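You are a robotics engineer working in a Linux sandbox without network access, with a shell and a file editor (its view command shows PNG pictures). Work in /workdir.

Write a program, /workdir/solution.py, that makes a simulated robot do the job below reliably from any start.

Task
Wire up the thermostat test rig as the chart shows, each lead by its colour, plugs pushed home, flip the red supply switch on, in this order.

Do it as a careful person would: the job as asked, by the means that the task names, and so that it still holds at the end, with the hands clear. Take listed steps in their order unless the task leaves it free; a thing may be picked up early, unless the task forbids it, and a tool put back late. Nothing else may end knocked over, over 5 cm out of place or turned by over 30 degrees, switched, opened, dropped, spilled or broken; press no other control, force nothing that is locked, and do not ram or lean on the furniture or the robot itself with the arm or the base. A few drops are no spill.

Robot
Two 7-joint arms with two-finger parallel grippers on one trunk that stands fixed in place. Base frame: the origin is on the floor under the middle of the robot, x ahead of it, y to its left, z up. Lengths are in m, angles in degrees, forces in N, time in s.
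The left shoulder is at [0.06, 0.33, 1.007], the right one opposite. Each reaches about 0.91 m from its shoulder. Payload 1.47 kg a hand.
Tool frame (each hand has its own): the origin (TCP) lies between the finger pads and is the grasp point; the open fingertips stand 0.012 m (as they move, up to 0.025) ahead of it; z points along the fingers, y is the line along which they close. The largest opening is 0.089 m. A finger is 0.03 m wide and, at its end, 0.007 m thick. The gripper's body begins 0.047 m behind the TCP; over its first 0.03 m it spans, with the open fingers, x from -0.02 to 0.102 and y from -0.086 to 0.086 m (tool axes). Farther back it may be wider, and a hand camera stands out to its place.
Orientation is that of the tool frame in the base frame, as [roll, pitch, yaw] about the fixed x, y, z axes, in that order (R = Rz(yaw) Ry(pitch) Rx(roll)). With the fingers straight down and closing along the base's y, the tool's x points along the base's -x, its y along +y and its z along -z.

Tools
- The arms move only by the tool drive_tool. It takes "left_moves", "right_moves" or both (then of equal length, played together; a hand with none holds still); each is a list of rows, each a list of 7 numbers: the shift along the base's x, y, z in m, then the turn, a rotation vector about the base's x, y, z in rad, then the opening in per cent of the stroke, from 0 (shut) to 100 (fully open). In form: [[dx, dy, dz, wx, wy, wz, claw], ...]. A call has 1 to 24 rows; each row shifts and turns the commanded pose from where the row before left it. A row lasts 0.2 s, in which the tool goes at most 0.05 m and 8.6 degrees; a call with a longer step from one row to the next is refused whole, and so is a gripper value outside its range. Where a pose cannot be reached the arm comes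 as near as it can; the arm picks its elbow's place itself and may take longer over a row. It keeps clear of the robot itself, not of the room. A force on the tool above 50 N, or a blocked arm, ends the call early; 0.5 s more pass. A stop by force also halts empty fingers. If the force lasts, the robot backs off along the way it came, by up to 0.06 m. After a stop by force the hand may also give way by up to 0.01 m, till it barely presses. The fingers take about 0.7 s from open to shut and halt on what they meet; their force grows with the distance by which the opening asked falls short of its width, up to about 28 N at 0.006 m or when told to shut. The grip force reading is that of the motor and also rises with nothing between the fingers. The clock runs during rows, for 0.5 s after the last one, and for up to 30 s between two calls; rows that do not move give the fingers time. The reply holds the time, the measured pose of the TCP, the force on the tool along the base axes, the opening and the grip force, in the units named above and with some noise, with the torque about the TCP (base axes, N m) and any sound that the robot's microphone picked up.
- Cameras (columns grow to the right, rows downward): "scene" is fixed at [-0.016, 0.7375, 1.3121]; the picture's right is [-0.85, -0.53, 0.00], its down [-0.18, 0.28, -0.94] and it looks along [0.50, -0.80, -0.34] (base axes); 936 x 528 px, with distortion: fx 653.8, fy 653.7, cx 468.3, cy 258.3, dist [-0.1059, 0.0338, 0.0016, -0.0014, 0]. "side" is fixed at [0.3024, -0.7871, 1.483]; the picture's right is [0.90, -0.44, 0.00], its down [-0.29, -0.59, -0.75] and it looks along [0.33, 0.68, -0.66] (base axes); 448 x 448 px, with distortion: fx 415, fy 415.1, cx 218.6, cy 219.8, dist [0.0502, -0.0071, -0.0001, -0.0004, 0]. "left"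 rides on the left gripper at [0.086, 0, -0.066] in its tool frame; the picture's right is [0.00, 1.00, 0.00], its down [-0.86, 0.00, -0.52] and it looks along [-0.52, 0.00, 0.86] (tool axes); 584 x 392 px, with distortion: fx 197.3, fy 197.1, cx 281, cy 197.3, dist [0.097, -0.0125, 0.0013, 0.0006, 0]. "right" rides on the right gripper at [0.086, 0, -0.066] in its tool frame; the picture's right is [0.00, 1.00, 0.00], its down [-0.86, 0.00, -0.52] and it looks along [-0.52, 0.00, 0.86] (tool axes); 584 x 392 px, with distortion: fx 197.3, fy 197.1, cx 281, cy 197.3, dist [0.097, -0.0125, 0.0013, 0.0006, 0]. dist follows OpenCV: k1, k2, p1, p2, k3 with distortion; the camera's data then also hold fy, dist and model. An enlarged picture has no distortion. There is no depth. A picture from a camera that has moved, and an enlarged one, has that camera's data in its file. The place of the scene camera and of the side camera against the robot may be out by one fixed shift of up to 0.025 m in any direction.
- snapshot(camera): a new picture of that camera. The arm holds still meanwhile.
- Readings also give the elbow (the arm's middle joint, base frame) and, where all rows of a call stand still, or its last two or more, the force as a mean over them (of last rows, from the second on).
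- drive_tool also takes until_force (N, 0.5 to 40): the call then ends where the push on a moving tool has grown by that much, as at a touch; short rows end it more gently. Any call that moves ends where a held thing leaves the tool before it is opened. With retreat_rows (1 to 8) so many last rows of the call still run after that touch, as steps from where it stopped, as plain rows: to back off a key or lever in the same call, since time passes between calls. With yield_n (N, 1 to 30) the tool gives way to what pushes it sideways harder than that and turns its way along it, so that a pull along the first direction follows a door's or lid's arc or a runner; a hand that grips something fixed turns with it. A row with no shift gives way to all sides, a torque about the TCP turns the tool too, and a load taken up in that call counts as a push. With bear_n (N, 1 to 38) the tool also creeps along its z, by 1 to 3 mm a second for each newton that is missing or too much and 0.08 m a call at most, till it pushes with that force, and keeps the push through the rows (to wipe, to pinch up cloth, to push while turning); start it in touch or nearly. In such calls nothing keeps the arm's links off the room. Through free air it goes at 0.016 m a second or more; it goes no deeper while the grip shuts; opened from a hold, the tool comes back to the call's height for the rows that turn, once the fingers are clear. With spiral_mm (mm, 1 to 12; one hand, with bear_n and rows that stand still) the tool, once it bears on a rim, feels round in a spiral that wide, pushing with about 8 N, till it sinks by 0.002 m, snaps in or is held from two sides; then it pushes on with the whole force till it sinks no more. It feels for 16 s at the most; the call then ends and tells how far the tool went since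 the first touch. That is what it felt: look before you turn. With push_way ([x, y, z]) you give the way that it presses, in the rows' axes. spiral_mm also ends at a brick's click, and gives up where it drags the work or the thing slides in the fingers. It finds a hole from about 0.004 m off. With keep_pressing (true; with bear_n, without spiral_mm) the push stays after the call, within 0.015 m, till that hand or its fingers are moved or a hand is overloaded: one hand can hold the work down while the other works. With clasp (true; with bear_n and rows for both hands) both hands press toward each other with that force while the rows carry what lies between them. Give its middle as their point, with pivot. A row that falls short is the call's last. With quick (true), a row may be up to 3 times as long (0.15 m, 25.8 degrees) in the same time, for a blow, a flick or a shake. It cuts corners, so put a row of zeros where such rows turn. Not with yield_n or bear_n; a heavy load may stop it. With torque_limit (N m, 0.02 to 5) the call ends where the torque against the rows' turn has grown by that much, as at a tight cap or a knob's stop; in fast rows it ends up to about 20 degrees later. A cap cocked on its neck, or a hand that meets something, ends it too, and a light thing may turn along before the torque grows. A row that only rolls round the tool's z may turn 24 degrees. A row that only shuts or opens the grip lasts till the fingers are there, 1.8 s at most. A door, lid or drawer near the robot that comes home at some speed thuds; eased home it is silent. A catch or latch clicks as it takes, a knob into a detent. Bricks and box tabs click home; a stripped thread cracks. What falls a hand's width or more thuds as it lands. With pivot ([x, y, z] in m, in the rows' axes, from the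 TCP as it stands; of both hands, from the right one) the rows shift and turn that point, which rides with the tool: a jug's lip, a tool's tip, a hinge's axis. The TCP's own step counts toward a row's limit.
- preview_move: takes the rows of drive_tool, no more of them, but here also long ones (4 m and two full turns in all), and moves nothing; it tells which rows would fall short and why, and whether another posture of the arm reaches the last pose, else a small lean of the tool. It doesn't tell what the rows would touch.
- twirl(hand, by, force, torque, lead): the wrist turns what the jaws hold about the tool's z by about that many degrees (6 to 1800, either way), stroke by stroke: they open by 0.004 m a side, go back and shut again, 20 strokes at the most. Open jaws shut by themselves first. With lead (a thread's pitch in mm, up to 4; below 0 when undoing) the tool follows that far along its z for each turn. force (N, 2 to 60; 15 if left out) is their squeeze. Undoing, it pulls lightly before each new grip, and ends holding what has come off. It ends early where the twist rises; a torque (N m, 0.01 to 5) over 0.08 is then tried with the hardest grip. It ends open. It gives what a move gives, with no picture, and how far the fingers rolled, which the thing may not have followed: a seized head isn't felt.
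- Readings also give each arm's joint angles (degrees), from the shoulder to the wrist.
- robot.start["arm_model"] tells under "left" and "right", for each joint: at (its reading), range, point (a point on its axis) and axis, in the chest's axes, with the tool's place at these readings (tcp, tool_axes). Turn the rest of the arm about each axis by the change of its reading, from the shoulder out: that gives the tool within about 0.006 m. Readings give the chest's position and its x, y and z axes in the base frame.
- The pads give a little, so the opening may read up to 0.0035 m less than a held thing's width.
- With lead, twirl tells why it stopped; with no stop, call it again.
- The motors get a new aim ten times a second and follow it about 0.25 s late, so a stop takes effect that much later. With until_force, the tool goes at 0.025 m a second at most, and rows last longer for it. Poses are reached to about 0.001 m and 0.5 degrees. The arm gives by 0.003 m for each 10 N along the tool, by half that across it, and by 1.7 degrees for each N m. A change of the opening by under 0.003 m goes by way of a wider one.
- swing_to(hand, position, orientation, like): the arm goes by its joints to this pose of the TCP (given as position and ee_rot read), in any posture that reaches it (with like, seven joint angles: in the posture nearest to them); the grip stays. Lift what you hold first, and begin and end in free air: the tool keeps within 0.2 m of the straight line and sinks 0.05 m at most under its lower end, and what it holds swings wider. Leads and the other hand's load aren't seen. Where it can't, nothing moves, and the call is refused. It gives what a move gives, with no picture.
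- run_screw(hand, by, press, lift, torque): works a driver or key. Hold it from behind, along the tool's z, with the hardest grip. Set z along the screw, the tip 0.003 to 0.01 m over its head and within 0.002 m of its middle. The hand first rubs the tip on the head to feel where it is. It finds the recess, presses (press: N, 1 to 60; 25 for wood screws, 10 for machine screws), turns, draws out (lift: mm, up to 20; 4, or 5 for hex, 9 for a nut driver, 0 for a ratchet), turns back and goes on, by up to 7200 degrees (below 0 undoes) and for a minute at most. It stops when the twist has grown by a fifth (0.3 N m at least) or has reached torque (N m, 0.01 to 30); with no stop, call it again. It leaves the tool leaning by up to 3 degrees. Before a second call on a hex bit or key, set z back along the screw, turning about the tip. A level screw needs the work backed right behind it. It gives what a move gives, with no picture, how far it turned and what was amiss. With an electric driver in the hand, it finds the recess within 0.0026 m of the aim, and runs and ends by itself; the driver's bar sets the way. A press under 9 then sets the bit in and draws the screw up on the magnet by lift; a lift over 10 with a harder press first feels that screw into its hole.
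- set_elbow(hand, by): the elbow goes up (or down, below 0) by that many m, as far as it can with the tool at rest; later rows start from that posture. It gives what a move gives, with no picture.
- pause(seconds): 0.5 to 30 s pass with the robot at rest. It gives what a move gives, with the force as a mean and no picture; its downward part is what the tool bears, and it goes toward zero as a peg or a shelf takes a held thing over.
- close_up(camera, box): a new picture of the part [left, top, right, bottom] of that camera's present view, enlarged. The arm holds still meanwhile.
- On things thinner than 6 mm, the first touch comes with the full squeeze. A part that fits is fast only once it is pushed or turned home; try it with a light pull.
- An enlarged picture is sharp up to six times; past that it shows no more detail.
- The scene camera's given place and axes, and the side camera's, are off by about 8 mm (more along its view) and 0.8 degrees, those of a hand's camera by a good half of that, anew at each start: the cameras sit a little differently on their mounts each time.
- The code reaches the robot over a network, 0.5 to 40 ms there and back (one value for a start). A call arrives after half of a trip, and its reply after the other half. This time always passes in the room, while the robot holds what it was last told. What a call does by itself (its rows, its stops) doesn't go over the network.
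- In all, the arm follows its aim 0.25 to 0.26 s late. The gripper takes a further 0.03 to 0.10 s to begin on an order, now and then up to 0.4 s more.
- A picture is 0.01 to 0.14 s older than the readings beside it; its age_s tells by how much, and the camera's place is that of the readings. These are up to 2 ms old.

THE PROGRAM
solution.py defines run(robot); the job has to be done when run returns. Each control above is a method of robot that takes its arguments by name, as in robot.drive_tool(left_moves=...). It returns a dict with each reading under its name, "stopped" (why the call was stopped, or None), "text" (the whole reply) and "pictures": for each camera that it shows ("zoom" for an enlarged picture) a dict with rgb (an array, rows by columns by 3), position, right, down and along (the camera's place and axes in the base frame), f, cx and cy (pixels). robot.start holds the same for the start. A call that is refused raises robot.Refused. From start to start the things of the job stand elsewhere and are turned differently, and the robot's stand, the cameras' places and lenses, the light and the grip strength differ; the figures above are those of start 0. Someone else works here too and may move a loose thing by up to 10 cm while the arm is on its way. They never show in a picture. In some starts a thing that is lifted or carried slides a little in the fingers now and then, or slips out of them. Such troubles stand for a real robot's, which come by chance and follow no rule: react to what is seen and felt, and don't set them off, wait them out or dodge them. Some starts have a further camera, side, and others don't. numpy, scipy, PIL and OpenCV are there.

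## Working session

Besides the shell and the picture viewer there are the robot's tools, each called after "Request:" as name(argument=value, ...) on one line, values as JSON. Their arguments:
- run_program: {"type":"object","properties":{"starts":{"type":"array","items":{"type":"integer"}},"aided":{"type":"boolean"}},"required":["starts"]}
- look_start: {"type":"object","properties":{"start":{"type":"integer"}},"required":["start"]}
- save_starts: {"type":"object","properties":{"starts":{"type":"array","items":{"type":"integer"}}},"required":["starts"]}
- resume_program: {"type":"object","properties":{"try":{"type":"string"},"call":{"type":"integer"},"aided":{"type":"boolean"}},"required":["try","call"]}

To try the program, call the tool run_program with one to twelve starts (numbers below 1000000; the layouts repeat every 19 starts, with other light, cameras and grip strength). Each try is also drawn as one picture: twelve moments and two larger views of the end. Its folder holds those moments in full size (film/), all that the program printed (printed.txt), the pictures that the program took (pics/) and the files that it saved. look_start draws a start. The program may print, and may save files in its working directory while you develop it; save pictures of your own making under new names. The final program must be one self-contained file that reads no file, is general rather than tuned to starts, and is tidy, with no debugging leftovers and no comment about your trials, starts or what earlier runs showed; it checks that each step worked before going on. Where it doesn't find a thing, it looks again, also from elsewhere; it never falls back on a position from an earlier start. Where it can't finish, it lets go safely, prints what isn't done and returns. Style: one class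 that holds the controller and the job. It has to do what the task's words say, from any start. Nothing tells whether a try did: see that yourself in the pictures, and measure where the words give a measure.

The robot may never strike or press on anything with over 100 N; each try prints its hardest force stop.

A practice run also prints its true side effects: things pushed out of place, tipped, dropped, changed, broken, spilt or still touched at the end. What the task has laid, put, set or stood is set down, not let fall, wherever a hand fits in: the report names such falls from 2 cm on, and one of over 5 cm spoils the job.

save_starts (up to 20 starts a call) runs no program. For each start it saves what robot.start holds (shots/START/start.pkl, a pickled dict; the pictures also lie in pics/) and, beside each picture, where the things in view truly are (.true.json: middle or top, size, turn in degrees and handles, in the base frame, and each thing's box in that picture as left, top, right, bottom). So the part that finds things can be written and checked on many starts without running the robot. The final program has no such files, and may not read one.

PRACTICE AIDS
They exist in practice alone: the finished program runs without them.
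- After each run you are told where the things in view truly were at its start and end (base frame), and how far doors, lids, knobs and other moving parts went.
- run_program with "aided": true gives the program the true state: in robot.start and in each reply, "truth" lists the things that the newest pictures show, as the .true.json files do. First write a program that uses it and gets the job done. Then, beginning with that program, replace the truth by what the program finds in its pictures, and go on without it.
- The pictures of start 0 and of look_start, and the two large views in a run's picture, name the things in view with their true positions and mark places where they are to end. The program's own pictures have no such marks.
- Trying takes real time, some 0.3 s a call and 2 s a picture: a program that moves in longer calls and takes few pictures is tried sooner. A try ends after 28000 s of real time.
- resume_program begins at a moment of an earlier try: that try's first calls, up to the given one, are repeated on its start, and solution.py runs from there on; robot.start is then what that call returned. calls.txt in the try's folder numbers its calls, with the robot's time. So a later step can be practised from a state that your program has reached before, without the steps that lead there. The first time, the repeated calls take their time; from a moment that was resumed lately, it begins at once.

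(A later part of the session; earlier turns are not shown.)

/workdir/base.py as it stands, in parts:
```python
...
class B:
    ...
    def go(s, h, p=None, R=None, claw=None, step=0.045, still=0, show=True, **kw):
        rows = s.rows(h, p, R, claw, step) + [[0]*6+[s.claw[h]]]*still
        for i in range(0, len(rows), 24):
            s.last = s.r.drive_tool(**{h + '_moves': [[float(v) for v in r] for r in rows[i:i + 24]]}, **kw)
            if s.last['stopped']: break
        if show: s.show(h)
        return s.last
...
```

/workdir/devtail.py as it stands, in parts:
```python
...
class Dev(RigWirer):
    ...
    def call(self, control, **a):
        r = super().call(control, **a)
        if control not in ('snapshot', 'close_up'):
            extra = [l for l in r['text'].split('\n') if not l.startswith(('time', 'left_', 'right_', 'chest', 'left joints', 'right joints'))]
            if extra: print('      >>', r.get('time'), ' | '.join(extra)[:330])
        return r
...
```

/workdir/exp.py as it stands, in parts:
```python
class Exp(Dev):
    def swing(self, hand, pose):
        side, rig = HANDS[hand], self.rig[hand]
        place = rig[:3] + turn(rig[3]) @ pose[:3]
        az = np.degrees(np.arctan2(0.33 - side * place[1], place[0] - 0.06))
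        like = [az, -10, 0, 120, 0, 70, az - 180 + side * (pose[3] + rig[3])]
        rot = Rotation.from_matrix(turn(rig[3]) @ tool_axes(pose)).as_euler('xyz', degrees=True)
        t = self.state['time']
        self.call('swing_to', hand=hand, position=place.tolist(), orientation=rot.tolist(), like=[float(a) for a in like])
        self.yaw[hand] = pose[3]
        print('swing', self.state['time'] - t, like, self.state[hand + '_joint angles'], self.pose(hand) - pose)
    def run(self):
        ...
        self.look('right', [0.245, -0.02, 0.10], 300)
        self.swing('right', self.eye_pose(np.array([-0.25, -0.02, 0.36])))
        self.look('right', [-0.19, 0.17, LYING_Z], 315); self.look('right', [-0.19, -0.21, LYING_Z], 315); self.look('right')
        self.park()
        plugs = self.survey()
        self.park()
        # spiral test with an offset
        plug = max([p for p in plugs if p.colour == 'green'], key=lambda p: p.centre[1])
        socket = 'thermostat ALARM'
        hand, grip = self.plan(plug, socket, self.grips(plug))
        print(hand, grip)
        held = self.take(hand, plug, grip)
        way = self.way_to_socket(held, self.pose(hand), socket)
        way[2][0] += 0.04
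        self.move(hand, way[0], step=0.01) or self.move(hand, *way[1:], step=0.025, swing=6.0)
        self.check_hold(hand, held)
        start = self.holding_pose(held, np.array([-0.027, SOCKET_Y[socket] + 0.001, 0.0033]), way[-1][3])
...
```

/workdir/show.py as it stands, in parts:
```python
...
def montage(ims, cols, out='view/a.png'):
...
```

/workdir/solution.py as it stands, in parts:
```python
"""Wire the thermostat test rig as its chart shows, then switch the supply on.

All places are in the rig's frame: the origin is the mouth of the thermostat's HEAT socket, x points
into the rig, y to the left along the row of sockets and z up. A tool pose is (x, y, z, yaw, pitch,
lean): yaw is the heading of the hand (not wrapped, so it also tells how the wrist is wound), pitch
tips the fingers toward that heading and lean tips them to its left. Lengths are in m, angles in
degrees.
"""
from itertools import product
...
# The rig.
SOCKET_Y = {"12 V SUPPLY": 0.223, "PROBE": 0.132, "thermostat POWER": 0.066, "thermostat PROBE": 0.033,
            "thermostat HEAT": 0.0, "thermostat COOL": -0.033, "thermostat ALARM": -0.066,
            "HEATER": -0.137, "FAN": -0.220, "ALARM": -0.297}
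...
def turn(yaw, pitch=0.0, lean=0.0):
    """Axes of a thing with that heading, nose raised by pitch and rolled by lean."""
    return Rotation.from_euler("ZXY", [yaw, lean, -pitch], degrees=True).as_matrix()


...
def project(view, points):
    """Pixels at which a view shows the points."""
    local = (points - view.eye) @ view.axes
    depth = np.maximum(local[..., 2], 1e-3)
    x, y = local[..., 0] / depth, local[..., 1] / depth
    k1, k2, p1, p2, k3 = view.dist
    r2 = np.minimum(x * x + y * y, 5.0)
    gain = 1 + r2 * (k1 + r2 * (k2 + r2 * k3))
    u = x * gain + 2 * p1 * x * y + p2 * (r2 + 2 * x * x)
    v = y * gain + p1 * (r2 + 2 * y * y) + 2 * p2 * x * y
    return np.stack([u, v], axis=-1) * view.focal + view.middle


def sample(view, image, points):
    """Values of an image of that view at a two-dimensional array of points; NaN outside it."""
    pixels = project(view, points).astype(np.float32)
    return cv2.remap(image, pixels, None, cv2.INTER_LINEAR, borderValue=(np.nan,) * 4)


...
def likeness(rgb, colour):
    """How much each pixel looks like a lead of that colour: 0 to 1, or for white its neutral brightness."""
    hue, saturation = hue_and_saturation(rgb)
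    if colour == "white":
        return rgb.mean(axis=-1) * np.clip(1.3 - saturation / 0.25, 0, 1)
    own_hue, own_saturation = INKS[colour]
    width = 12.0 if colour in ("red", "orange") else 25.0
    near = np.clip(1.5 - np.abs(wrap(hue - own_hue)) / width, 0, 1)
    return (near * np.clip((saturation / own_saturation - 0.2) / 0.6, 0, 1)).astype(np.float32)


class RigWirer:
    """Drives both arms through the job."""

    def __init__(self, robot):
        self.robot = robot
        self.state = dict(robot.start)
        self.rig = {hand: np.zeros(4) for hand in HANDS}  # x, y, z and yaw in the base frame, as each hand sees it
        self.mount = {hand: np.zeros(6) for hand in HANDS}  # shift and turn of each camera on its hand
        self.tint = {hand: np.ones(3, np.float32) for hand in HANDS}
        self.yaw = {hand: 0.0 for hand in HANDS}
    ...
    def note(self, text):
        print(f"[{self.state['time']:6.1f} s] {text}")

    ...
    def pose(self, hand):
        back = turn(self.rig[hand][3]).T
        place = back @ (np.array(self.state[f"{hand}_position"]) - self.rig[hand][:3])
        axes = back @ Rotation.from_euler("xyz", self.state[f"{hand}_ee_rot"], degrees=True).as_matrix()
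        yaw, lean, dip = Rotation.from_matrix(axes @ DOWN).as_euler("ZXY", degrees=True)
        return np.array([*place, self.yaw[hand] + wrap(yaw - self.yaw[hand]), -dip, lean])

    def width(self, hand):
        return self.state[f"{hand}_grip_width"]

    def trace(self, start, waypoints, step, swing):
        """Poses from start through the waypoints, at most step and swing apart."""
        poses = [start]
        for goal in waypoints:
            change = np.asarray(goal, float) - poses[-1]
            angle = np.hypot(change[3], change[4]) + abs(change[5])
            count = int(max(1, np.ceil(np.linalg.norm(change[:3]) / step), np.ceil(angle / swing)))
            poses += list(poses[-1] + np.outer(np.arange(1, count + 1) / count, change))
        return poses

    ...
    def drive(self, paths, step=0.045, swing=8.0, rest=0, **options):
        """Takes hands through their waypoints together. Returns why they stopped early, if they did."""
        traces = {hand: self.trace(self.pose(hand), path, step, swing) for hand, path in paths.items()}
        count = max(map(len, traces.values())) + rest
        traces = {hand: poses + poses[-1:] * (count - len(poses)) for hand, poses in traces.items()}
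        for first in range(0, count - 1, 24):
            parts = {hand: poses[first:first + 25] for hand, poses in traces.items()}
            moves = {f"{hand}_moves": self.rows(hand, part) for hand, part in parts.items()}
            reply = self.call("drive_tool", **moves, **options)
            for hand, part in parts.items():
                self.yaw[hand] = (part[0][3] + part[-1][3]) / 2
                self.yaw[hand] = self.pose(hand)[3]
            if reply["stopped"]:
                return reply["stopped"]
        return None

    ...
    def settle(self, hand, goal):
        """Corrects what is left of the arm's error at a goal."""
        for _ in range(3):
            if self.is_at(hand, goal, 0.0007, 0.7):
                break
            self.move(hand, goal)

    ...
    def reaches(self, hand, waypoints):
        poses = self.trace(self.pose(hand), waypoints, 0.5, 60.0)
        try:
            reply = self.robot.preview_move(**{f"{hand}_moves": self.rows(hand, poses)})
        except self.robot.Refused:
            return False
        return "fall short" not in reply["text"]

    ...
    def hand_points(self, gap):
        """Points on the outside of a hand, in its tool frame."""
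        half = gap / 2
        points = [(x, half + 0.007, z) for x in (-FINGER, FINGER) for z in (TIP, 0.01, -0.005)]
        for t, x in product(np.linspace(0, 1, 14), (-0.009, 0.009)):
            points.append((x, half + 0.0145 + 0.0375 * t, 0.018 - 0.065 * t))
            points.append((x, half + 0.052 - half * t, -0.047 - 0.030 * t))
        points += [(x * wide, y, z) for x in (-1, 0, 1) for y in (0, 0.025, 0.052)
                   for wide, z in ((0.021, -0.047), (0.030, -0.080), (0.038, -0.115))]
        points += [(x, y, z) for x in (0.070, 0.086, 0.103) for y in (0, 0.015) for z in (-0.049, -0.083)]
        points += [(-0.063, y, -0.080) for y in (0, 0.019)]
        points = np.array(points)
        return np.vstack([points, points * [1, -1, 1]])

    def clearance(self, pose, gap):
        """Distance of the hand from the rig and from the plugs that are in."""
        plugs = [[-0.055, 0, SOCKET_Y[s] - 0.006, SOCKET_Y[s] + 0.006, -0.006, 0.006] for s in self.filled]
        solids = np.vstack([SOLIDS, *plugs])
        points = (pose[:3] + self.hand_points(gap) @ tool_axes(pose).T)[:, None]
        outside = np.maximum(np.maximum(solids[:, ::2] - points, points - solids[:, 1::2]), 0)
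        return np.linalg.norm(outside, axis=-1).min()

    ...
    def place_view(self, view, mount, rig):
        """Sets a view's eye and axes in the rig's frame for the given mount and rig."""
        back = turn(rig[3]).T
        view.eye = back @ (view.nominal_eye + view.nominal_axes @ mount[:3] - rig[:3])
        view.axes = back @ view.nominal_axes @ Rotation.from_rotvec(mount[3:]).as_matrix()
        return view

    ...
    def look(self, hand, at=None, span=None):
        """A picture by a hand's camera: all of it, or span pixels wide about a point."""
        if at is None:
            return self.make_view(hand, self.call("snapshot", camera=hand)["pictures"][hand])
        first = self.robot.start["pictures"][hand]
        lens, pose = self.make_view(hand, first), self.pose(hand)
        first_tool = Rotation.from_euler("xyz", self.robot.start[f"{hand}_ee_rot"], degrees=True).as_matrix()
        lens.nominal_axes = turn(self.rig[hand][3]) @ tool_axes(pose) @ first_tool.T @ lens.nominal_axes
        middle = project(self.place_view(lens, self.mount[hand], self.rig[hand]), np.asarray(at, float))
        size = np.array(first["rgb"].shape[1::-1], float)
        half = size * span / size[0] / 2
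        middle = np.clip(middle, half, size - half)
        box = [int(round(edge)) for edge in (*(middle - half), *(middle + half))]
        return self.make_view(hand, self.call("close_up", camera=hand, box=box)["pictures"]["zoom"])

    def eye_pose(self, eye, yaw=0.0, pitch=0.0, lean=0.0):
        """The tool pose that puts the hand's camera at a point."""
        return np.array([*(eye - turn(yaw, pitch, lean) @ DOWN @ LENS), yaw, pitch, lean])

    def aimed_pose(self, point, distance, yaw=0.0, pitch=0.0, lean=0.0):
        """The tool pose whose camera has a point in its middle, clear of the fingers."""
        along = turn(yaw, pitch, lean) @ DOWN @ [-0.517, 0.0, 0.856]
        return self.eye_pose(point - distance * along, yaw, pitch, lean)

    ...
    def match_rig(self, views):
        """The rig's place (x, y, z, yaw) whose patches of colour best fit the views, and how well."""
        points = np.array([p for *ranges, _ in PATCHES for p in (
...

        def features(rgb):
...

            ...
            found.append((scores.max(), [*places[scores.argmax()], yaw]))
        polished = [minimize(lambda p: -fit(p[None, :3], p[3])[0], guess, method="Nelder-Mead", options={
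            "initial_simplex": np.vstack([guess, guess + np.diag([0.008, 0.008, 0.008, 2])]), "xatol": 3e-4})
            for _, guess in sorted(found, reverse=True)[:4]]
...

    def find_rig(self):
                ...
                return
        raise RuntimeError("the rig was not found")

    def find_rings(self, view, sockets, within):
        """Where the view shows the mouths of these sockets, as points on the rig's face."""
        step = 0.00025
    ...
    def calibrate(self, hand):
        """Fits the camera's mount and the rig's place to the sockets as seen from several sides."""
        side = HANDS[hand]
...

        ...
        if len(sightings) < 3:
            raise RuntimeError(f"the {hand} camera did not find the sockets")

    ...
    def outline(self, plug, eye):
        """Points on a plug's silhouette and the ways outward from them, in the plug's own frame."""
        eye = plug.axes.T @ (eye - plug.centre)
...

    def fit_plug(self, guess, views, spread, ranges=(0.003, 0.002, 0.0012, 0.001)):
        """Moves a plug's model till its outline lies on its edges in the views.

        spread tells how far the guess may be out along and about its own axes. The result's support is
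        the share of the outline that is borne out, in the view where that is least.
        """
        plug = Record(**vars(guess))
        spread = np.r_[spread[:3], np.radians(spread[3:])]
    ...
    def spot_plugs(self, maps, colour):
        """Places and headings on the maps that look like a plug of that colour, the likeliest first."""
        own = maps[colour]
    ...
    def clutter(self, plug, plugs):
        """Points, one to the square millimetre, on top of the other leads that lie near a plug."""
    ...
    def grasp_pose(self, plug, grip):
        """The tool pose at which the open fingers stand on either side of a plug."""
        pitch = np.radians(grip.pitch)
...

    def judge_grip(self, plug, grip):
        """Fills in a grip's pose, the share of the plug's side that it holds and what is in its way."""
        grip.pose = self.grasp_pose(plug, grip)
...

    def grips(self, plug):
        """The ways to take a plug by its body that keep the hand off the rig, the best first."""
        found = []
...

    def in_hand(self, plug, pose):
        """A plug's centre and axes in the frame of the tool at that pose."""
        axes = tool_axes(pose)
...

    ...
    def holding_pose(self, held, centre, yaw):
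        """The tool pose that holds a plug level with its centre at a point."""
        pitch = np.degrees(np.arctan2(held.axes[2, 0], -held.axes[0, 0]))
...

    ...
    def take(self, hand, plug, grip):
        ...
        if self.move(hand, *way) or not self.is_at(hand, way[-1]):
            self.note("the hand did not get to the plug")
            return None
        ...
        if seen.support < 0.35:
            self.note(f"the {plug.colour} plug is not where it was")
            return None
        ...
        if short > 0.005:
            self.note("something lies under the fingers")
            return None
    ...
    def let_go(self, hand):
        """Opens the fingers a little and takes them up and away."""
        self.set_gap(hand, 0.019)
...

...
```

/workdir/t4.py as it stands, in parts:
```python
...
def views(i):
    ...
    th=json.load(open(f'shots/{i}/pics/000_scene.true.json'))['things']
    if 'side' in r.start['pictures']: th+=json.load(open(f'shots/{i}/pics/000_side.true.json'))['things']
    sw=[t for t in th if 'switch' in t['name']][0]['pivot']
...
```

View /workdir/view/a.png

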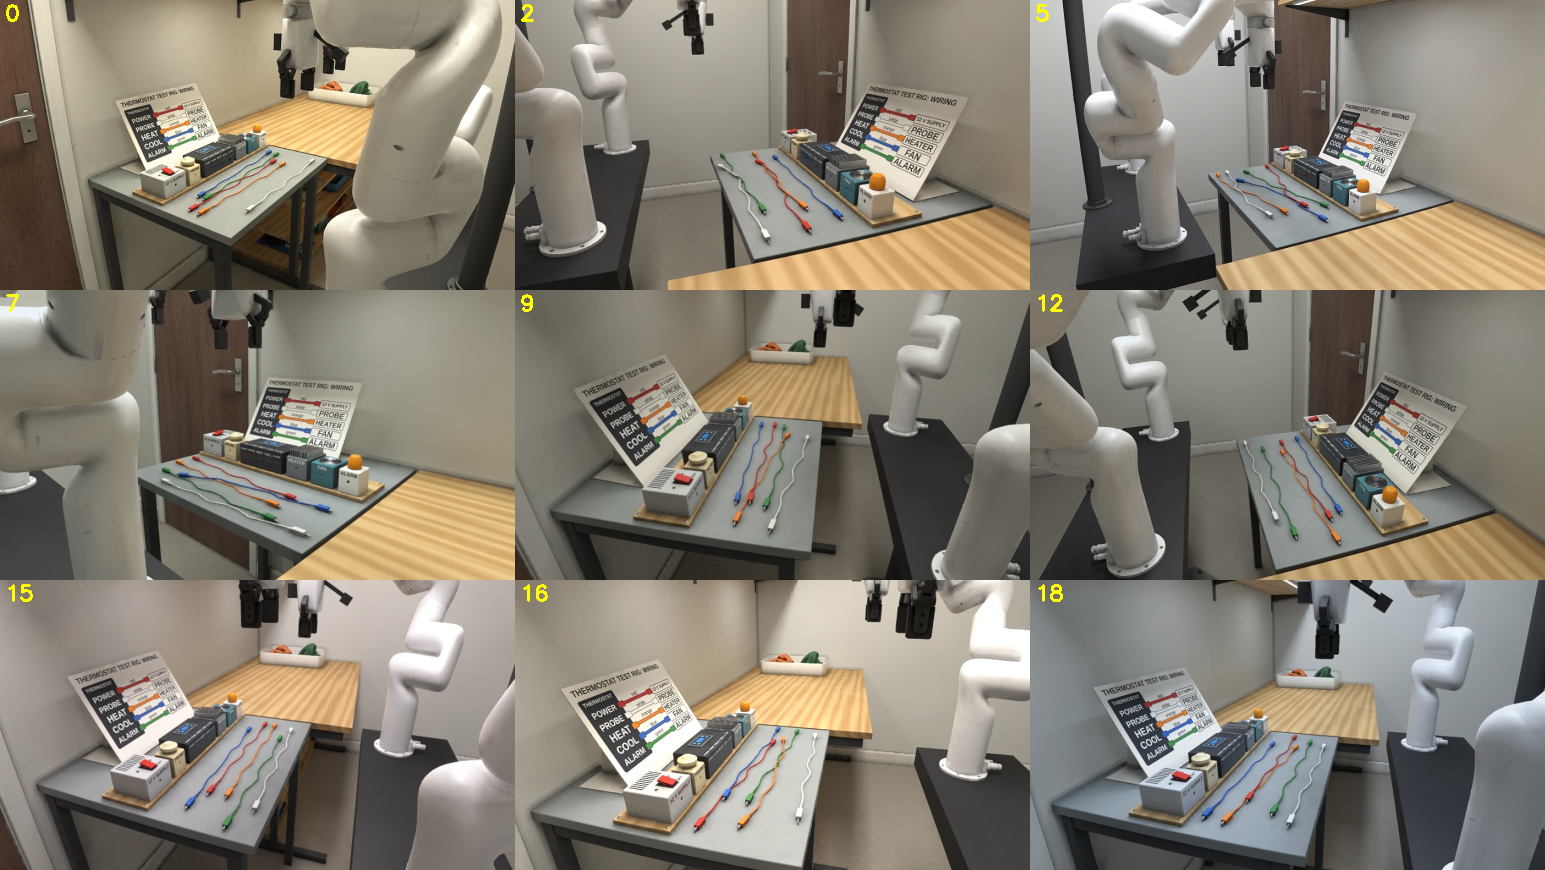

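```bash
cd /workdir; cat > core.py <<'E'
"""Wire the thermostat test rig as its chart shows, then switch the supply on.

All places are in the rig's frame: the origin is the mouth of the thermostat's HEAT socket, x points
into the rig, y to the left along the row of sockets and z up. A tool pose is (x, y, z, yaw, pitch,
lean): yaw is the heading of the hand (not wrapped, so it also tells how the wrist is wound), pitch
tips the fingers toward that heading and lean tips them to its left. Lengths are in m, angles in
degrees.
"""
from itertools import product
from types import SimpleNamespace as Record

import cv2
import numpy as np
from scipy.ndimage import gaussian_filter1d
from scipy.optimize import least_squares, minimize
from scipy.sparse.csgraph import dijkstra
from scipy.spatial import cKDTree
from scipy.spatial.transform import Rotation

# The rig.
SOCKET_Y = {"12 V SUPPLY": 0.223, "PROBE": 0.132, "thermostat POWER": 0.066, "thermostat PROBE": 0.033,
            "thermostat HEAT": 0.0, "thermostat COOL": -0.033, "thermostat ALARM": -0.066,
            "HEATER": -0.137, "FAN": -0.220, "ALARM": -0.297}
CHART_ROWS = [("12 V SUPPLY", "thermostat POWER"), ("PROBE", "thermostat PROBE"), ("thermostat HEAT", "HEATER"),
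              ("thermostat COOL", "FAN"), ("thermostat ALARM", "ALARM")]
CHART_PITCH = 0.034
# In this order the finished loops cover the fewest plugs that still wait, and no two leads are hooked together.
ORDER = ["thermostat ALARM", "thermostat COOL", "thermostat HEAT", "12 V SUPPLY", "thermostat POWER",
         "PROBE", "thermostat PROBE", "HEATER", "FAN", "ALARM"]
TABLE_Z = -0.046
ROCKER_ON = np.array([0.041, 0.223, 0.044])
LAMP = np.array([0.041, 0.251, 0.0325])
SOLIDS = np.array([  # x, y and z ranges: board, supply, probe and cap, thermostat, heater, fan, alarm and beacon
    [-0.007, 0.125, -0.335, 0.287, -0.046, -0.034], [0, 0.105, 0.176, 0.270, -0.034, 0.032],
    [0, 0.055, 0.105, 0.159, -0.034, 0.027], [0.004, 0.050, 0.109, 0.155, 0.027, 0.056],
    [0, 0.100, -0.085, 0.085, -0.034, 0.031], [0, 0.085, -0.171, -0.103, -0.034, 0.047],
    [0, 0.075, -0.255, -0.185, -0.034, 0.030], [0, 0.055, -0.324, -0.269, -0.034, 0.027],
    [0.010, 0.044, -0.313, -0.280, 0.027, 0.070]])
PATCHES = [  # x, y and z ranges with their colour, by which the rig is told from its surroundings
    ((0.010, 0.060), (0.250, 0.262), (0.032, 0.032), (215, 213, 213)),
    ((0.022, 0.038), (0.220, 0.226), (0.042, 0.042), (215, 55, 45)),
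    ((0, 0), (0.190, 0.256), (-0.022, -0.008), (150, 148, 148)),
    ((0.018, 0.036), (0.123, 0.141), (0.052, 0.052), (215, 205, 165)),
    ((0, 0), (0.115, 0.149), (-0.022, -0.008), (165, 148, 108)),
    ((0.028, 0.088), (0.052, 0.075), (0.030, 0.030), (68, 68, 72)),
    ((0.028, 0.088), (-0.075, -0.052), (0.030, 0.030), (68, 68, 72)),
    ((0.062, 0.068), (-0.009, 0.009), (0.034, 0.034), (60, 140, 225)),
    ((0, 0), (-0.072, 0.072), (-0.022, -0.008), (40, 42, 44)),
    ((0, 0), (-0.160, -0.114), (-0.022, -0.008), (85, 85, 88)),
    ((0, 0), (-0.244, -0.196), (-0.022, -0.008), (40, 80, 88)),
    ((0, 0), (-0.314, -0.280), (-0.022, -0.008), (175, 170, 168)),
    ((0.020, 0.028), (-0.301, -0.293), (0.045, 0.058), (205, 125, 30)),
    ((-0.006, -0.006), (-0.320, 0.270), (-0.038, -0.036), (170, 130, 80)),
    ((-0.024, -0.018), (-0.320, 0.270), (-0.046, -0.046), (150, 153, 155))]

# The leads: hue and saturation of each colour, and the shape of plugs and cables.
INKS = {"red": (1.0, 0.95), "orange": (26.0, 0.80), "green": (122.0, 0.50), "blue": (221.0, 0.75)}
COLOURS = [*INKS, "white"]
PIN = {**dict.fromkeys(INKS, 0.009), "white": 0.014}
BODY = np.array([0.015, 0.006, 0.006])  # half sizes
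ROUNDING = 0.0015
CABLE = 0.0046
LYING_Z = TABLE_Z + BODY[2]
DROOP = 0.185  # length over which a cable comes down from its socket to the table, as seen on the map

# The hands.
HANDS = {"left": 1, "right": -1}
DOWN = np.diag([-1.0, 1.0, -1.0])
LENS = np.array([0.0868, 0.0, -0.066])
STROKE = 0.0889
TIP = 0.025
FINGER = 0.015  # half width
CARRY_Z = 0.007

# The map of the table, 1 mm to the pixel, the places from which it is made and the part where things are laid.
MAP_X = np.arange(-0.330, -0.004, 0.001)
MAP_Y = np.arange(-0.420, 0.380, 0.001)
VANTAGES = np.array([[-0.31, -0.02, 0.33], [-0.22, 0.05, 0.35], [-0.33, -0.09, 0.30], [-0.27, -0.02, 0.27]])
WORK_AREA = np.array([[-0.25, -0.31], [-0.075, 0.275]])


def turn(yaw, pitch=0.0, lean=0.0):
    """Axes of a thing with that heading, nose raised by pitch and rolled by lean."""
    return Rotation.from_euler("ZXY", [yaw, lean, -pitch], degrees=True).as_matrix()


def tool_axes(pose):
    return turn(*pose[3:]) @ DOWN


def shifted(pose, x=0.0, y=0.0, z=0.0):
    return pose + [x, y, z, 0, 0, 0]


def raised(pose, by):
    """The pose taken up in the plane in which its fingers lean."""
    return shifted(pose, *turn(pose[3], 0.0, pose[5])[:, 2] * by)


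def wrap(angle):
    return (angle + 180.0) % 360.0 - 180.0


def length(vectors):
    return np.linalg.norm(vectors, axis=-1)


def unit(vectors):
    return vectors / np.maximum(length(vectors), 1e-9)[..., None]


def grid(xs, ys, zs):
    return np.stack(np.meshgrid(xs, ys, zs, indexing="ij"), axis=-1).squeeze()


def project(view, points):
    """Pixels at which a view shows the points."""
    local = (points - view.eye) @ view.axes
    depth = np.maximum(local[..., 2], 1e-3)
    x, y = local[..., 0] / depth, local[..., 1] / depth
    k1, k2, p1, p2, k3 = view.dist
    r2 = np.minimum(x * x + y * y, 5.0)
    gain = 1 + r2 * (k1 + r2 * (k2 + r2 * k3))
    u = x * gain + 2 * p1 * x * y + p2 * (r2 + 2 * x * x)
    v = y * gain + p1 * (r2 + 2 * y * y) + 2 * p2 * x * y
    return np.stack([u, v], axis=-1) * view.focal + view.middle


def sample(view, image, points):
    """Values of an image of that view at a two-dimensional array of points; NaN outside it."""
    pixels = project(view, points).astype(np.float32)
    return cv2.remap(image, pixels, None, cv2.INTER_LINEAR, borderValue=(np.nan,) * 4)


def at_height(eye, points, z):
    """The points at height z that an eye sees in line with the given ones."""
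    rays = points - eye
    return eye + rays * ((z - eye[2]) / rays[..., 2])[..., None]


def map_points(mask):
    rows, columns = np.nonzero(mask)
    return np.column_stack([MAP_X[rows], MAP_Y[columns], np.full(len(rows), LYING_Z)])


def map_values(image, points):
    cells = ((points[None, :, 1::-1] - [MAP_Y[0], MAP_X[0]]) / 0.001).astype(np.float32)
    return cv2.remap(image, cells, None, cv2.INTER_LINEAR)[0]


def crowding(points, places, radius):
    """How many of the points lie within radius of each place, seen from above."""
    return cKDTree(points[:, :2]).query_ball_point(places[..., :2], radius, return_length=True)


def likeness(rgb, colour):
    """How much each pixel looks like a lead of that colour: 0 to 1, or for white its neutral brightness."""
    red, green, blue = np.moveaxis(rgb, -1, 0)
    a, b = red - (green + blue) / 2, (green - blue) * 0.866
    hue, saturation = np.degrees(np.arctan2(b, a)), np.hypot(a, b) / (rgb.mean(axis=-1) * 1.5 + 12)
    if colour == "white":
        return (rgb.mean(axis=-1) * np.clip(1.3 - saturation / 0.25, 0, 1)).astype(np.float32)
    own_hue, own_saturation = INKS[colour]
    width = 12.0 if colour in ("red", "orange") else 25.0
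    near = np.clip(1.5 - np.abs(wrap(hue - own_hue)) / width, 0, 1)
    return (near * np.clip((saturation / own_saturation - 0.2) / 0.6, 0, 1)).astype(np.float32)


def background(image, size=45):
    """The local median of an image with values from 0 to 255."""
    return cv2.medianBlur(np.clip(image, 0, 255).astype(np.uint8), size).astype(np.float32)


class RigWirer:
    """Drives both arms through the job."""

    def __init__(self, robot):
        self.robot = robot
        self.state = dict(robot.start)
        self.rig = {hand: np.zeros(4) for hand in HANDS}  # x, y, z and yaw in the base frame, as each hand sees it
        self.mount = {hand: np.zeros(6) for hand in HANDS}  # shift and turn of each camera on its hand
        self.tint = {hand: np.ones(3, np.float32) for hand in HANDS}
        self.yaw = {hand: 0.0 for hand in HANDS}
        self.gap = {hand: STROKE for hand in HANDS}
        self.colour = {}  # socket -> colour of the lead that belongs there
        self.filled = set()  # sockets with a plug in them
        self.home = set()  # those of them whose plug is known to be fully in
        self.tries = dict.fromkeys(SOCKET_Y, 0)
        self.switched_on = False

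    # ---------------------------------------------------------------- moving

    def note(self, text):
        print(f"[{self.state['time']:6.1f} s] {text}")

    def call(self, control, **arguments):
        reply = getattr(self.robot, control)(**arguments)
        self.state.update(reply)
        return reply

    def heard(self, sound):
        return any("heard" in line and sound in line for line in self.state["text"].splitlines())

    def pose(self, hand):
        back = turn(self.rig[hand][3]).T
        place = back @ (np.array(self.state[f"{hand}_position"]) - self.rig[hand][:3])
        axes = back @ Rotation.from_euler("xyz", self.state[f"{hand}_ee_rot"], degrees=True).as_matrix()
        yaw, lean, dip = Rotation.from_matrix(axes @ DOWN).as_euler("ZXY", degrees=True)
        return np.array([*place, self.yaw[hand] + wrap(yaw - self.yaw[hand]), -dip, lean])

    def width(self, hand):
        return self.state[f"{hand}_grip_width"]

    def is_at(self, hand, goal, within=0.005, angle=3.0):
        error = self.pose(hand) - goal
        return length(error[:3]) < within and np.abs(error[3:]).max() < angle

    def steps(self, start, waypoints, step, swing):
        """Poses from start through the waypoints, at most step and swing apart."""
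        poses = [start]
        for goal in waypoints:
            change = np.asarray(goal, float) - poses[-1]
            angle = np.hypot(change[3], change[4]) + abs(change[5])
            count = int(max(1, np.ceil(length(change[:3]) / step), np.ceil(angle / swing)))
            poses += list(poses[-1] + np.outer(np.arange(1, count + 1) / count, change))
        return poses

    def rows(self, hand, poses):
        base = turn(self.rig[hand][3])
        claw = float(np.clip(100 * self.gap[hand] / STROKE, 0, 100))
        rows = [[*(base @ (b[:3] - a[:3])).tolist(),
                 *(base @ Rotation.from_matrix(tool_axes(b) @ tool_axes(a).T).as_rotvec()).tolist(), claw]
                for a, b in zip(poses, poses[1:])]
        return {f"{hand}_moves": rows}

    def move(self, hand, *waypoints, step=0.045, swing=8.0, rest=0, **options):
        """Takes a hand through the waypoints. Returns why it stopped early, if it did."""
        poses = self.steps(self.pose(hand), waypoints, step, swing)
        poses += poses[-1:] * rest
        for first in range(0, len(poses) - 1, 24):
            part = poses[first:first + 25]
            reply = self.call("drive_tool", **self.rows(hand, part), **options)
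            self.yaw[hand] = (part[0][3] + part[-1][3]) / 2
            self.yaw[hand] = self.pose(hand)[3]
            if reply["stopped"]:
                return reply["stopped"]
        return None

    def settle(self, hand, goal):
        """Corrects what is left of the arm's error at a goal."""
        for _ in range(3):
            if self.is_at(hand, goal, 0.0007, 0.7):
                break
            self.move(hand, goal)

    def set_gap(self, hand, gap):
        self.gap[hand] = gap
        self.move(hand, self.pose(hand), rest=2)

    def reaches(self, hand, waypoints):
        """Whether the hand can go through the waypoints; the other hand is parked for that."""
        self.make_room(hand)
        poses = self.steps(self.pose(hand), waypoints, 0.5, 60.0)
        try:
            return "fall short" not in self.robot.preview_move(**self.rows(hand, poses))["text"]
        except self.robot.Refused:
            return False

    def travel(self, hand, goal):
        """Takes an empty hand up, then to a pose in free air, with the arm in an easy posture."""
        if self.is_at(hand, goal):
            return
        pose = self.pose(hand)
        if pose[2] < 0.04:
            self.move(hand, raised(pose, 0.04 - pose[2]))
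        self.gap[hand] = STROKE
        if pose[2] < 0.14 or pose[0] > -0.10 or self.width(hand) < 0.08:
            self.move(hand, [min(pose[0], -0.12), pose[1], max(pose[2], 0.15), *pose[3:5], 0.0])
        side, rig = HANDS[hand], self.rig[hand]
        place = rig[:3] + turn(rig[3]) @ goal[:3]
        bearing = float(np.degrees(np.arctan2(0.33 - side * place[1], place[0] - 0.06)))
        roll = float(np.clip(bearing - 180 + side * (goal[3] + rig[3]), -170, 170))
        angles = Rotation.from_matrix(turn(rig[3]) @ tool_axes(goal)).as_euler("xyz", degrees=True)
        try:
            self.call("swing_to", hand=hand, position=place.tolist(), orientation=angles.tolist(),
                      like=[bearing, -10, 0, 120, 0, 70, roll])
            self.yaw[hand] = goal[3]
        except self.robot.Refused:
            self.move(hand, goal)

    def park(self, hand):
        self.travel(hand, np.array([-0.22, 0.465 * HANDS[hand] - 0.015, 0.20, 70.0 * HANDS[hand], 0.0, 0.0]))

    def make_room(self, hand):
        self.park("right" if hand == "left" else "left")

    def hand_points(self, gap):
        """Points on the outside of a hand, in its tool frame."""
        half = gap / 2
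        points = [(x, half + 0.007, z) for x in (-FINGER, FINGER) for z in (TIP, 0.01, -0.005)]
        for t, x in product(np.linspace(0, 1, 14), (-0.009, 0.009)):
            points.append((x, half + 0.0145 + 0.0375 * t, 0.018 - 0.065 * t))
            points.append((x, half + 0.052 - half * t, -0.047 - 0.030 * t))
        points += [(x * wide, y, z) for x in (-1, 0, 1) for y in (0, 0.025, 0.052)
                   for wide, z in ((0.021, -0.047), (0.030, -0.080), (0.038, -0.115))]
        points += [(x, y, z) for x in (0.070, 0.086, 0.103) for y in (0, 0.015) for z in (-0.049, -0.083)]
        points += [(-0.063, y, -0.080) for y in (0, 0.019)]
        points = np.array(points)
        return np.vstack([points, points * [1, -1, 1]])

    def clearance(self, pose, gap):
        """Distance of the hand from the rig and from the plugs that are in."""
        plugs = [[-0.055, 0, SOCKET_Y[s] - 0.006, SOCKET_Y[s] + 0.006, -0.006, 0.006] for s in self.filled]
        solids = np.vstack([SOLIDS, *plugs])
        points = (pose[:3] + self.hand_points(gap) @ tool_axes(pose).T)[:, None]
        return length(np.maximum(np.maximum(solids[:, ::2] - points, points - solids[:, 1::2]), 0)).min()

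    # ---------------------------------------------------------------- looking

    def place_view(self, view, mount, rig):
        """Sets a view's eye and axes in the rig's frame for the given mount and rig."""
        back = turn(rig[3]).T
        view.eye = back @ (view.nominal_eye + view.nominal_axes @ mount[:3] - rig[:3])
        view.axes = back @ view.nominal_axes @ Rotation.from_rotvec(mount[3:]).as_matrix()
        return view

    def make_view(self, hand, picture):
        tool = Rotation.from_euler("xyz", self.state[f"{hand}_ee_rot"], degrees=True).as_matrix()
        dist = picture.get("dist")
        view = Record(hand=hand, rgb=picture["rgb"].astype(np.float32) / self.tint[hand],
                      nominal_eye=self.state[f"{hand}_position"] + tool @ LENS,
                      nominal_axes=np.column_stack([picture[key] for key in ("right", "down", "along")]),
                      focal=np.array([picture["f"], picture.get("fy", picture["f"])]),
                      middle=np.array([picture["cx"], picture["cy"]]), dist=np.zeros(5) if dist is None else dist)
        return self.place_view(view, self.mount[hand], self.rig[hand])

    def look(self, hand, at=None, span=None):
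        """A picture by a hand's camera: all of it, or span pixels wide about a point."""
        if at is None:
            return self.make_view(hand, self.call("snapshot", camera=hand)["pictures"][hand])
        first = self.robot.start["pictures"][hand]
        lens, pose = self.make_view(hand, first), self.pose(hand)
        first_tool = Rotation.from_euler("xyz", self.robot.start[f"{hand}_ee_rot"], degrees=True).as_matrix()
        lens.nominal_axes = turn(self.rig[hand][3]) @ tool_axes(pose) @ first_tool.T @ lens.nominal_axes
        middle = project(self.place_view(lens, self.mount[hand], self.rig[hand]), np.asarray(at, float))
        size = np.array(first["rgb"].shape[1::-1], float)
        half = size * span / size[0] / 2
        middle = np.clip(middle, half, size - half)
        box = [int(round(edge)) for edge in (*(middle - half), *(middle + half))]
        return self.make_view(hand, self.call("close_up", camera=hand, box=box)["pictures"]["zoom"])

    def balance(self, view):
        """Takes the camera's colour cast out of this view and later ones, by the grey of the table."""
        table = sample(view, view.rgb, grid(np.linspace(-0.24, -0.02, 45), np.linspace(-0.3, 0.26, 60), [TABLE_Z]))
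        table = table[np.isfinite(table).all(axis=-1) & (table * self.tint[view.hand] < 250).all(axis=-1)] + 1
        if len(table) > 50:
            cast = np.median(table / table.mean(axis=-1, keepdims=True), axis=0)
            view.rgb /= cast
            self.tint[view.hand] = self.tint[view.hand] * cast
        return view

    def eye_pose(self, eye, yaw=0.0, pitch=0.0, lean=0.0):
        """The tool pose that puts the hand's camera at a point."""
        return np.array([*(eye - turn(yaw, pitch, lean) @ DOWN @ LENS), yaw, pitch, lean])

    def aimed_pose(self, point, distance, yaw=0.0, pitch=0.0, lean=0.0):
        """The tool pose whose camera has a point in its middle, clear of the fingers."""
        along = turn(yaw, pitch, lean) @ DOWN @ [-0.517, 0.0, 0.856]
        return self.eye_pose(point - distance * along, yaw, pitch, lean)

    # ---------------------------------------------------------------- the rig and its chart

    def match_rig(self, views):
        """The rig's place (x, y, z, yaw) whose patches of colour best fit the views, and how well."""
        points = np.array([p for *ranges, _ in PATCHES for p in (
            np.array(ranges)[:, 0] + np.ptp(ranges, axis=1) * [[0, 0, 0], [1, 0.33, 1], [0, 0.67, 0.5], [1, 1, 0]])])

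        def features(rgb):
            log = np.log(rgb + 15)
            mean = log.mean(axis=-1, keepdims=True)
            values = mean + 2.5 * (log - mean)
            values = values - values.mean(axis=-2, keepdims=True)
            values = values.reshape(*values.shape[:-2], -1)
            return values / (length(values)[..., None] + 1.0)

        wanted = features(np.repeat([patch[3] for patch in PATCHES], 4, axis=0).astype(np.float32))
        images = [cv2.GaussianBlur(view.rgb, (0, 0), 1.2) for view in views]

        def fit(places, yaw):
            spots = (places[:, None] + points @ turn(yaw).T).astype(np.float32)
            return np.mean([features(np.nan_to_num(sample(view, image, spots), nan=120.0)) @ wanted
                            for view, image in zip(views, images)], axis=0)

        found = []
        for z, yaw in product((0.755, 0.785, 0.815), range(-20, 21, 4)):
            places = grid(np.arange(0.48, 0.84, 0.01), np.arange(-0.36, 0.24, 0.012), [z]).reshape(-1, 3)
            scores = fit(places, yaw)
            found.append((scores.max(), [*places[scores.argmax()], yaw]))
        polished = [minimize(lambda p: -fit(p[None, :3], p[3])[0], guess, method="Nelder-Mead", options={
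            "initial_simplex": np.vstack([guess, guess + np.diag([0.008, 0.008, 0.008, 2])]), "xatol": 3e-4})
            for _, guess in sorted(found, reverse=True)[:4]]
        best = min(polished, key=lambda result: result.fun)
        return best.x, -best.fun

    def find_rig(self):
        """Finds the rig roughly. Till then, places are in the base frame."""
        matches = []
        for x, y in ((0.42, -0.04), (0.46, -0.16), (0.38, 0.06)):
            for hand in sorted(HANDS, key=lambda hand: HANDS[hand] * (self.pose(hand)[1] - y)):
                self.move(hand, [x, y + 0.15 * HANDS[hand], 1.06, 0, 14, 0])
            matches.append(self.match_rig([self.look(hand) for hand in HANDS]))
            if matches[-1][1] > 0.6:
                break
        place, score = max(matches, key=lambda match: match[1])
        if score < 0.45:
            raise RuntimeError("the rig was not found")
        self.rig = {hand: place.copy() for hand in HANDS}

    def find_rings(self, view, sockets, within):
        """Where the view shows the mouths of these sockets, as points on the rig's face."""
        step = 0.00025
        span = np.arange(-within, within + step, step)
        bright = np.log(view.rgb.mean(axis=-1) + 15)
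        spokes = np.array([[0, np.cos(a), np.sin(a)] for a in np.radians(np.arange(0, 360, 15))])
        scores = {}
        for socket in sockets:
            radius = 0.0022 if "PROBE" in socket else 0.0032
            spots = grid([0], SOCKET_Y[socket] + span, span)
            contrast = [sample(view, bright, spots + spoke * (radius + 0.0002))
                        - sample(view, bright, spots + spoke * (radius - 0.0009)) for spoke in spokes]
            if np.isfinite(contrast).all():
                scores[socket] = (np.sort(contrast, axis=0)[:16].mean(axis=0), spots, radius)
        if not scores:
            return {}
        slack = np.ones((17, 17), np.uint8)
        together = sum(cv2.dilate(np.minimum(score, 0.4), slack) for score, _, _ in scores.values())
        plateau = cv2.dilate((together > together.max() - 0.02).astype(np.uint8), slack)
        rings = {}
        for socket, (score, spots, radius) in scores.items():
            peak = np.unravel_index(np.argmax(score * plateau), score.shape)
            if score[peak] < 0.15:
                continue
            centre, radii = spots[peak], radius + np.linspace(-0.001, 0.0007, 35)
            for _ in range(3):
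                profiles = np.exp(sample(view, bright, centre + spokes[:, None] * radii[:, None]))
                rise = np.maximum(np.nan_to_num(np.gradient(profiles, axis=1)), 0) ** 2 + 1e-9
                edges = (rise * radii).sum(axis=1) / rise.sum(axis=1)
                centre = centre + 2 * (edges - edges.mean()) @ spokes / len(spokes)
            rings[socket] = centre
        return rings

    def calibrate(self, hand):
        """Fits the camera's mount and the rig's place to the sockets as seen from several sides."""
        side, rough, sightings = HANDS[hand], self.rig[hand].copy(), []
        target = np.array([0.0, np.clip(-rough[1], 0.075, 0.17) if hand == "left" else -0.04, 0.0])
        prior = np.array([0.006] * 3 + [0.008] * 3 + [0.02] * 3 + [3.0])

        def errors(values):
            misses = []
            for view, sockets, pixels in sightings:
                self.place_view(view, values[:6], rough + values[6:])
                misses.append((project(view, sockets) - pixels).ravel() / view.focal[0] / 0.0006)
            return np.concatenate(misses + [values / prior])

        self.make_room(hand)
        self.travel(hand, np.array([-0.14, target[1], 0.16, 10.0 * side, 10.0, 0.0]))
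        stances = [(0.22, 5, 15, 0), (0.19, 45, 22, 0), (0.19, 0, 28, 0), (0.20, 5, 2, 0), (0.20, 25, 12, 20),
                   (0.20, -15, 18, -15), (0.24, 20, 20, 0), (0.24, 0, 10, 0), (0.21, 25, 30, 0), (0.21, -10, 30, 10)]
        for distance, yaw, pitch, lean in stances:
            poses = (self.aimed_pose(target, distance, side * yaw, pitch + more, side * lean) for more in (0, 8, 16))
            pose = next((pose for pose in poses if self.clearance(pose, STROKE) > 0.025 and pose[2] > 0.06
                         and self.reaches(hand, [pose])), None)
            if pose is None:
                continue
            self.move(hand, pose, rest=1)
            view = self.balance(self.look(hand, target, 300))
            rings = self.find_rings(view, SOCKET_Y, 0.007 if len(sightings) > 1 else 0.016)
            if len(rings) < 3:
                continue
            sightings.append((view, np.array([[0, SOCKET_Y[socket], 0] for socket in rings]),
                              project(view, np.array(list(rings.values())))))
            fit = least_squares(errors, np.r_[self.mount[hand], self.rig[hand] - rough], loss="soft_l1", x_scale=prior)
            self.mount[hand], self.rig[hand] = fit.x[:6], rough + fit.x[6:]
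            if len(sightings) >= 6:
                break
        if len(sightings) < 3:
            raise RuntimeError(f"the {hand} camera did not find the sockets")

    def chart_colours(self, view):
        """The colours of the chart's rows from the top down, or None if the view does not show them clearly."""
        heights, ys = np.arange(0.24, -0.03, -0.001), np.arange(0.22, -0.24, -0.002)
        slope = turn(0.0, 60.0)
        rgb = np.nan_to_num(sample(view, view.rgb, [0.188, 0, 0] + grid(heights, ys, [0]) @ slope.T))
        bars = {ink: cv2.blur(likeness(rgb, ink), (55, 5)) for ink in INKS}
        column = np.argmax(sum(bar.max(axis=0) for bar in bars.values()))
        tops = {ink: bar[:, column].argmax() for ink, bar in bars.items()}
        rows = {ink: (top - min(tops.values())) * 0.001 / CHART_PITCH for ink, top in tops.items()}
        taken = {round(row): ink for ink, row in rows.items() if abs(row - round(row)) < 0.3
                 and bars[ink][tops[ink], column] > 0.25}
        if len(taken) < len(INKS) or max(taken) >= len(CHART_ROWS):
            return None
        colours = [taken.get(row, "white") for row in range(len(CHART_ROWS))]
        if colours[-1] == "white":  # white is first or last: the dark panel beside the rows tells which
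            below = max(tops.values()) + round(CHART_PITCH / 0.001)
            panel = rgb[below - 8:below + 9, max(column - 65, 0):max(column - 45, 1)]
            if not panel.size or np.median(panel) > 0.55 * np.percentile(rgb, 85):
                colours = colours[-1:] + colours[:-1]
        return colours

    def read_chart(self):
        for hand, eye, pitch in (("right", (-0.10, -0.03, 0.24), 38), ("right", (-0.14, -0.12, 0.20), 42),
                                 ("left", (-0.12, 0.06, 0.28), 34), ("left", (-0.16, 0.10, 0.20), 42)):
            self.make_room(hand)
            self.travel(hand, self.eye_pose(np.array(eye), 0.0, pitch))
            colours = self.chart_colours(self.look(hand, [0.245, -0.02, 0.10], 300))
            if colours:
                self.colour = {socket: colour for row, colour in zip(CHART_ROWS, colours) for socket in row}
                for row, colour in zip(CHART_ROWS, colours):
                    self.note(f"chart: {colour} joins {' and '.join(row)}")
                return
        raise RuntimeError("the chart could not be read")

    def partner(self, socket):
        """The socket for the other end of the same lead."""
        return next(other for row in CHART_ROWS if socket in row for other in row if other != socket)

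    def side(self, socket):
        """1 for the left socket of a lead, -1 for the right one."""
        return 1 if SOCKET_Y[socket] > SOCKET_Y[self.partner(socket)] else -1

    # ---------------------------------------------------------------- fitting a plug's model

    def outline(self, plug, eye):
        """Points on a plug's silhouette and the ways outward from them, in the plug's own frame."""
        eye = plug.axes.T @ (eye - plug.centre)
        inner, points, ways = BODY - ROUNDING, [], []
        tail = np.outer(np.linspace(-0.034, -0.015, 12), [1, 0, 0]) - eye
        for along, first, second in product(range(3), (-1, 1), (-1, 1)):
            i, j = (along + 1) % 3, (along + 2) % 3
            if (first * eye[i] > inner[i]) == (second * eye[j] > inner[j]):
                continue
            edge = np.zeros((14, 3))
            edge[:, along] = np.linspace(-1, 1, len(edge)) * (inner[along] + 0.0004)
            edge[:, i], edge[:, j] = first * inner[i], second * inner[j]
            way = unit(np.cross(edge[0] - eye, np.eye(3)[along]))
            way *= np.sign(way[i] * first + way[j] * second)
            edge += ROUNDING * way
            free = length(np.cross(unit(edge - eye)[:, None], tail)).min(axis=1) > 0.0038
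            points += list(edge[free])
            ways += [way] * int(free.sum())
        return np.array(points), np.array(ways)

    def fit_plug(self, guess, views, spread, ranges=(0.003, 0.002, 0.0012, 0.001)):
        """Moves a plug's model till its outline lies on its edges in the views.

        spread tells how far the guess may be out along and about its own axes. The result's support is
        the share of the outline that is borne out, in the view where that is least; its end_support is
        that share on the plug's two ends.
        """
        plug = Record(**vars(guess))
        spread = np.r_[spread[:3], np.radians(spread[3:])]
        white = guess.colour == "white"
        images = [likeness(view.rgb, guess.colour) for view in views]
        if white:
            top = guess.centre + grid(np.linspace(-0.014, 0.014, 9), [-0.003, 0, 0.003], [0.004]) @ guess.axes.T
            images = [image * 2 / np.nanmax(sample(view, image, top), initial=40) for view, image in zip(views, images)]
        for reach in ranges:
            offsets = np.arange(-reach, reach + 1e-6, 0.0001)
            slopes, misses, seen, origin = [], [], [], []
            for number, (view, image) in enumerate(zip(views, images)):
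                points, ways = self.outline(plug, view.eye)
                lines = plug.centre + (points[:, None] + ways[:, None] * offsets[:, None]) @ plug.axes.T
                blur = max(0.00025, 0.6 * length(plug.centre - view.eye) / view.focal[0]) / 0.0001
                fall = -gaussian_filter1d(np.nan_to_num(sample(view, image, lines)), blur, order=1, mode="nearest")
                if white:
                    fall = np.maximum(fall, -0.6 * fall)
                best = np.argmax(fall * (1 - 0.4 * (offsets / reach) ** 2), axis=1)
                slopes.append(np.hstack([ways, np.cross(points, ways)]))
                misses.append(offsets[best])
                seen.append(fall[np.arange(len(best)), best] * blur > (0.025 if white else 0.04))
                origin.append(np.full(len(best), number))
            slopes, misses, seen, origin = map(np.concatenate, (slopes, misses, seen, origin))
            strayed = np.r_[plug.axes.T @ (plug.centre - guess.centre),
                            Rotation.from_matrix(guess.axes.T @ plug.axes).as_rotvec()]
            weights = seen / 0.001 ** 2
            for _ in range(8):
                normal = slopes.T @ (slopes * weights[:, None]) + np.diag(spread ** -2.0)
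                change = np.linalg.solve(normal, slopes.T @ (weights * misses) - strayed / spread ** 2)
                left = misses - slopes @ change
                weights = seen / 0.0005 ** 2 / (1 + (left / (reach / 4)) ** 2)
            plug.centre = plug.centre + plug.axes @ change[:3]
            plug.axes = plug.axes @ Rotation.from_rotvec(change[3:]).as_matrix()
        borne = seen & (np.abs(left) < 0.0006)
        ends = np.abs(slopes[:, 0]) > 0.3
        plug.support = min(borne[origin == number].mean() for number in range(len(views)))
        plug.end_support = borne[ends].sum() / max(ends.sum(), 1)
        plug.heading = np.degrees(np.arctan2(plug.axes[1, 0], plug.axes[0, 0]))
        plug.rise = np.degrees(np.arcsin(plug.axes[2, 0]))
        return plug

    def search_plug(self, guess, views, spread, shifts):
        """The best of the fits that begin at several shifts along the plug's axis."""
        fits = [self.fit_plug(Record(colour=guess.colour, centre=guess.centre + shift * guess.axes[:, 0],
                                     axes=guess.axes), views, spread) for shift in shifts]
        return max(fits, key=lambda plug: plug.support + plug.end_support - 15 * length(plug.centre - guess.centre))

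    # ---------------------------------------------------------------- surveying the table

    def map_leads(self, views):
        """For each colour, a map of where a left and a right view from one place show it over the table."""
        left, right = (sample(view, view.rgb, grid(MAP_X, MAP_Y, [LYING_Z])) for view in views)
        rgb = np.where((MAP_Y > views[0].eye[1])[:, None], left, right)
        rgb = np.where(np.isfinite(rgb), rgb, np.fmax(left, right))
        rgb = np.where(np.isfinite(rgb), rgb, np.nanmedian(rgb))
        maps = {}
        for ink in INKS:
            own = likeness(rgb, ink)
            ground = background(255 * own) / 255
            ground[MAP_X > -0.02] = np.maximum(ground, np.percentile(own, 70, axis=1, keepdims=True))[MAP_X > -0.02]
            maps[ink] = np.clip((own - 1.3 * ground) / np.maximum(1 - ground, 0.3), 0, 1)
        neutral, table = likeness(rgb, "white"), background(rgb.mean(axis=-1))
        inked = cv2.dilate(np.max(list(maps.values()), axis=0), np.ones((7, 7), np.uint8)) > 0.4
        grey = np.where(inked, np.maximum(neutral, table), neutral)
        ridge = cv2.morphologyEx(grey, cv2.MORPH_TOPHAT, cv2.getStructuringElement(cv2.MORPH_ELLIPSE, (21, 21)))
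        rise = np.clip(255 - table, 0, 0.25 * table)
        brighter = (neutral - np.maximum(table, 0.85 * np.median(table)) - 0.25 * rise + 4) / (0.5 * rise + 3)
        maps["white"] = np.clip(np.minimum(brighter, ridge / (0.5 * rise + 12) - 0.2), 0, 1).astype(np.float32)
        return maps

    def spot_plugs(self, maps, colour):
        """Places and headings on the maps that look like a plug of that colour, the likeliest first."""
        own = maps[colour]
        hopeful = np.maximum(own, 0.55 * np.max([maps[other] for other in COLOURS if other != colour], axis=0))
        crowd = cv2.blur(own, (9, 9))
        cells = np.argwhere(cv2.dilate(crowd, np.ones((9, 9), np.uint8))[::2, ::2] > 0.6) * 2
        if not len(cells):
            return []
        cells = cells[np.argsort(-crowd[tuple(cells.T)])[:4000]]

        def mean(image, axes, us, vs):
            spots = (cells[:, None] + (grid(us, vs, [0]).reshape(-1, 3) @ axes.T)[:, :2])[..., ::-1].astype(np.float32)
            return cv2.remap(image, spots, None, cv2.INTER_LINEAR).mean(axis=1)

        headings, scores = np.arange(-180, 180, 7.5), []
        for axes in map(turn, headings):
            scores.append(mean(hopeful, axes, np.linspace(-13, 13, 9), [-4.5, -2, 2, 4.5])
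                          - 0.7 * mean(own, axes, np.linspace(-15, 15, 7), [-12, -10, 10, 12])
                          - 0.5 * mean(own, axes, [20, 23, 27, 32], [-4, 0, 4])
                          - 0.3 * mean(own, axes, [-21, -24], [-7, 7])
                          + 0.4 * mean(hopeful, axes, [-19, -22, -25, -29], [-1, 1]))
        scores, found = np.array(scores), []
        while len(found) < 4 and scores.max() > 0.75:
            way, cell = np.unravel_index(scores.argmax(), scores.shape)
            found.append(Record(colour=colour, centre=np.array([MAP_X[cells[cell, 0]], MAP_Y[cells[cell, 1]], LYING_Z]),
                                axes=turn(headings[way]), score=scores.max()))
            scores[:, length(cells - cells[cell]) < 22] = 0
        return found

    def trace_cable(self, own, anchors):
        """Points 2 mm apart along a lead on its map, from one anchor to the other or to the lead's far end."""
        mask = np.zeros(own.shape, bool)
        mask[::2, ::2] = cv2.blur(own, (2, 2))[::2, ::2] > 0.5
        points = map_points(mask)
        if not 20 < len(points) < 6000:
            return None
        tree = cKDTree(points)
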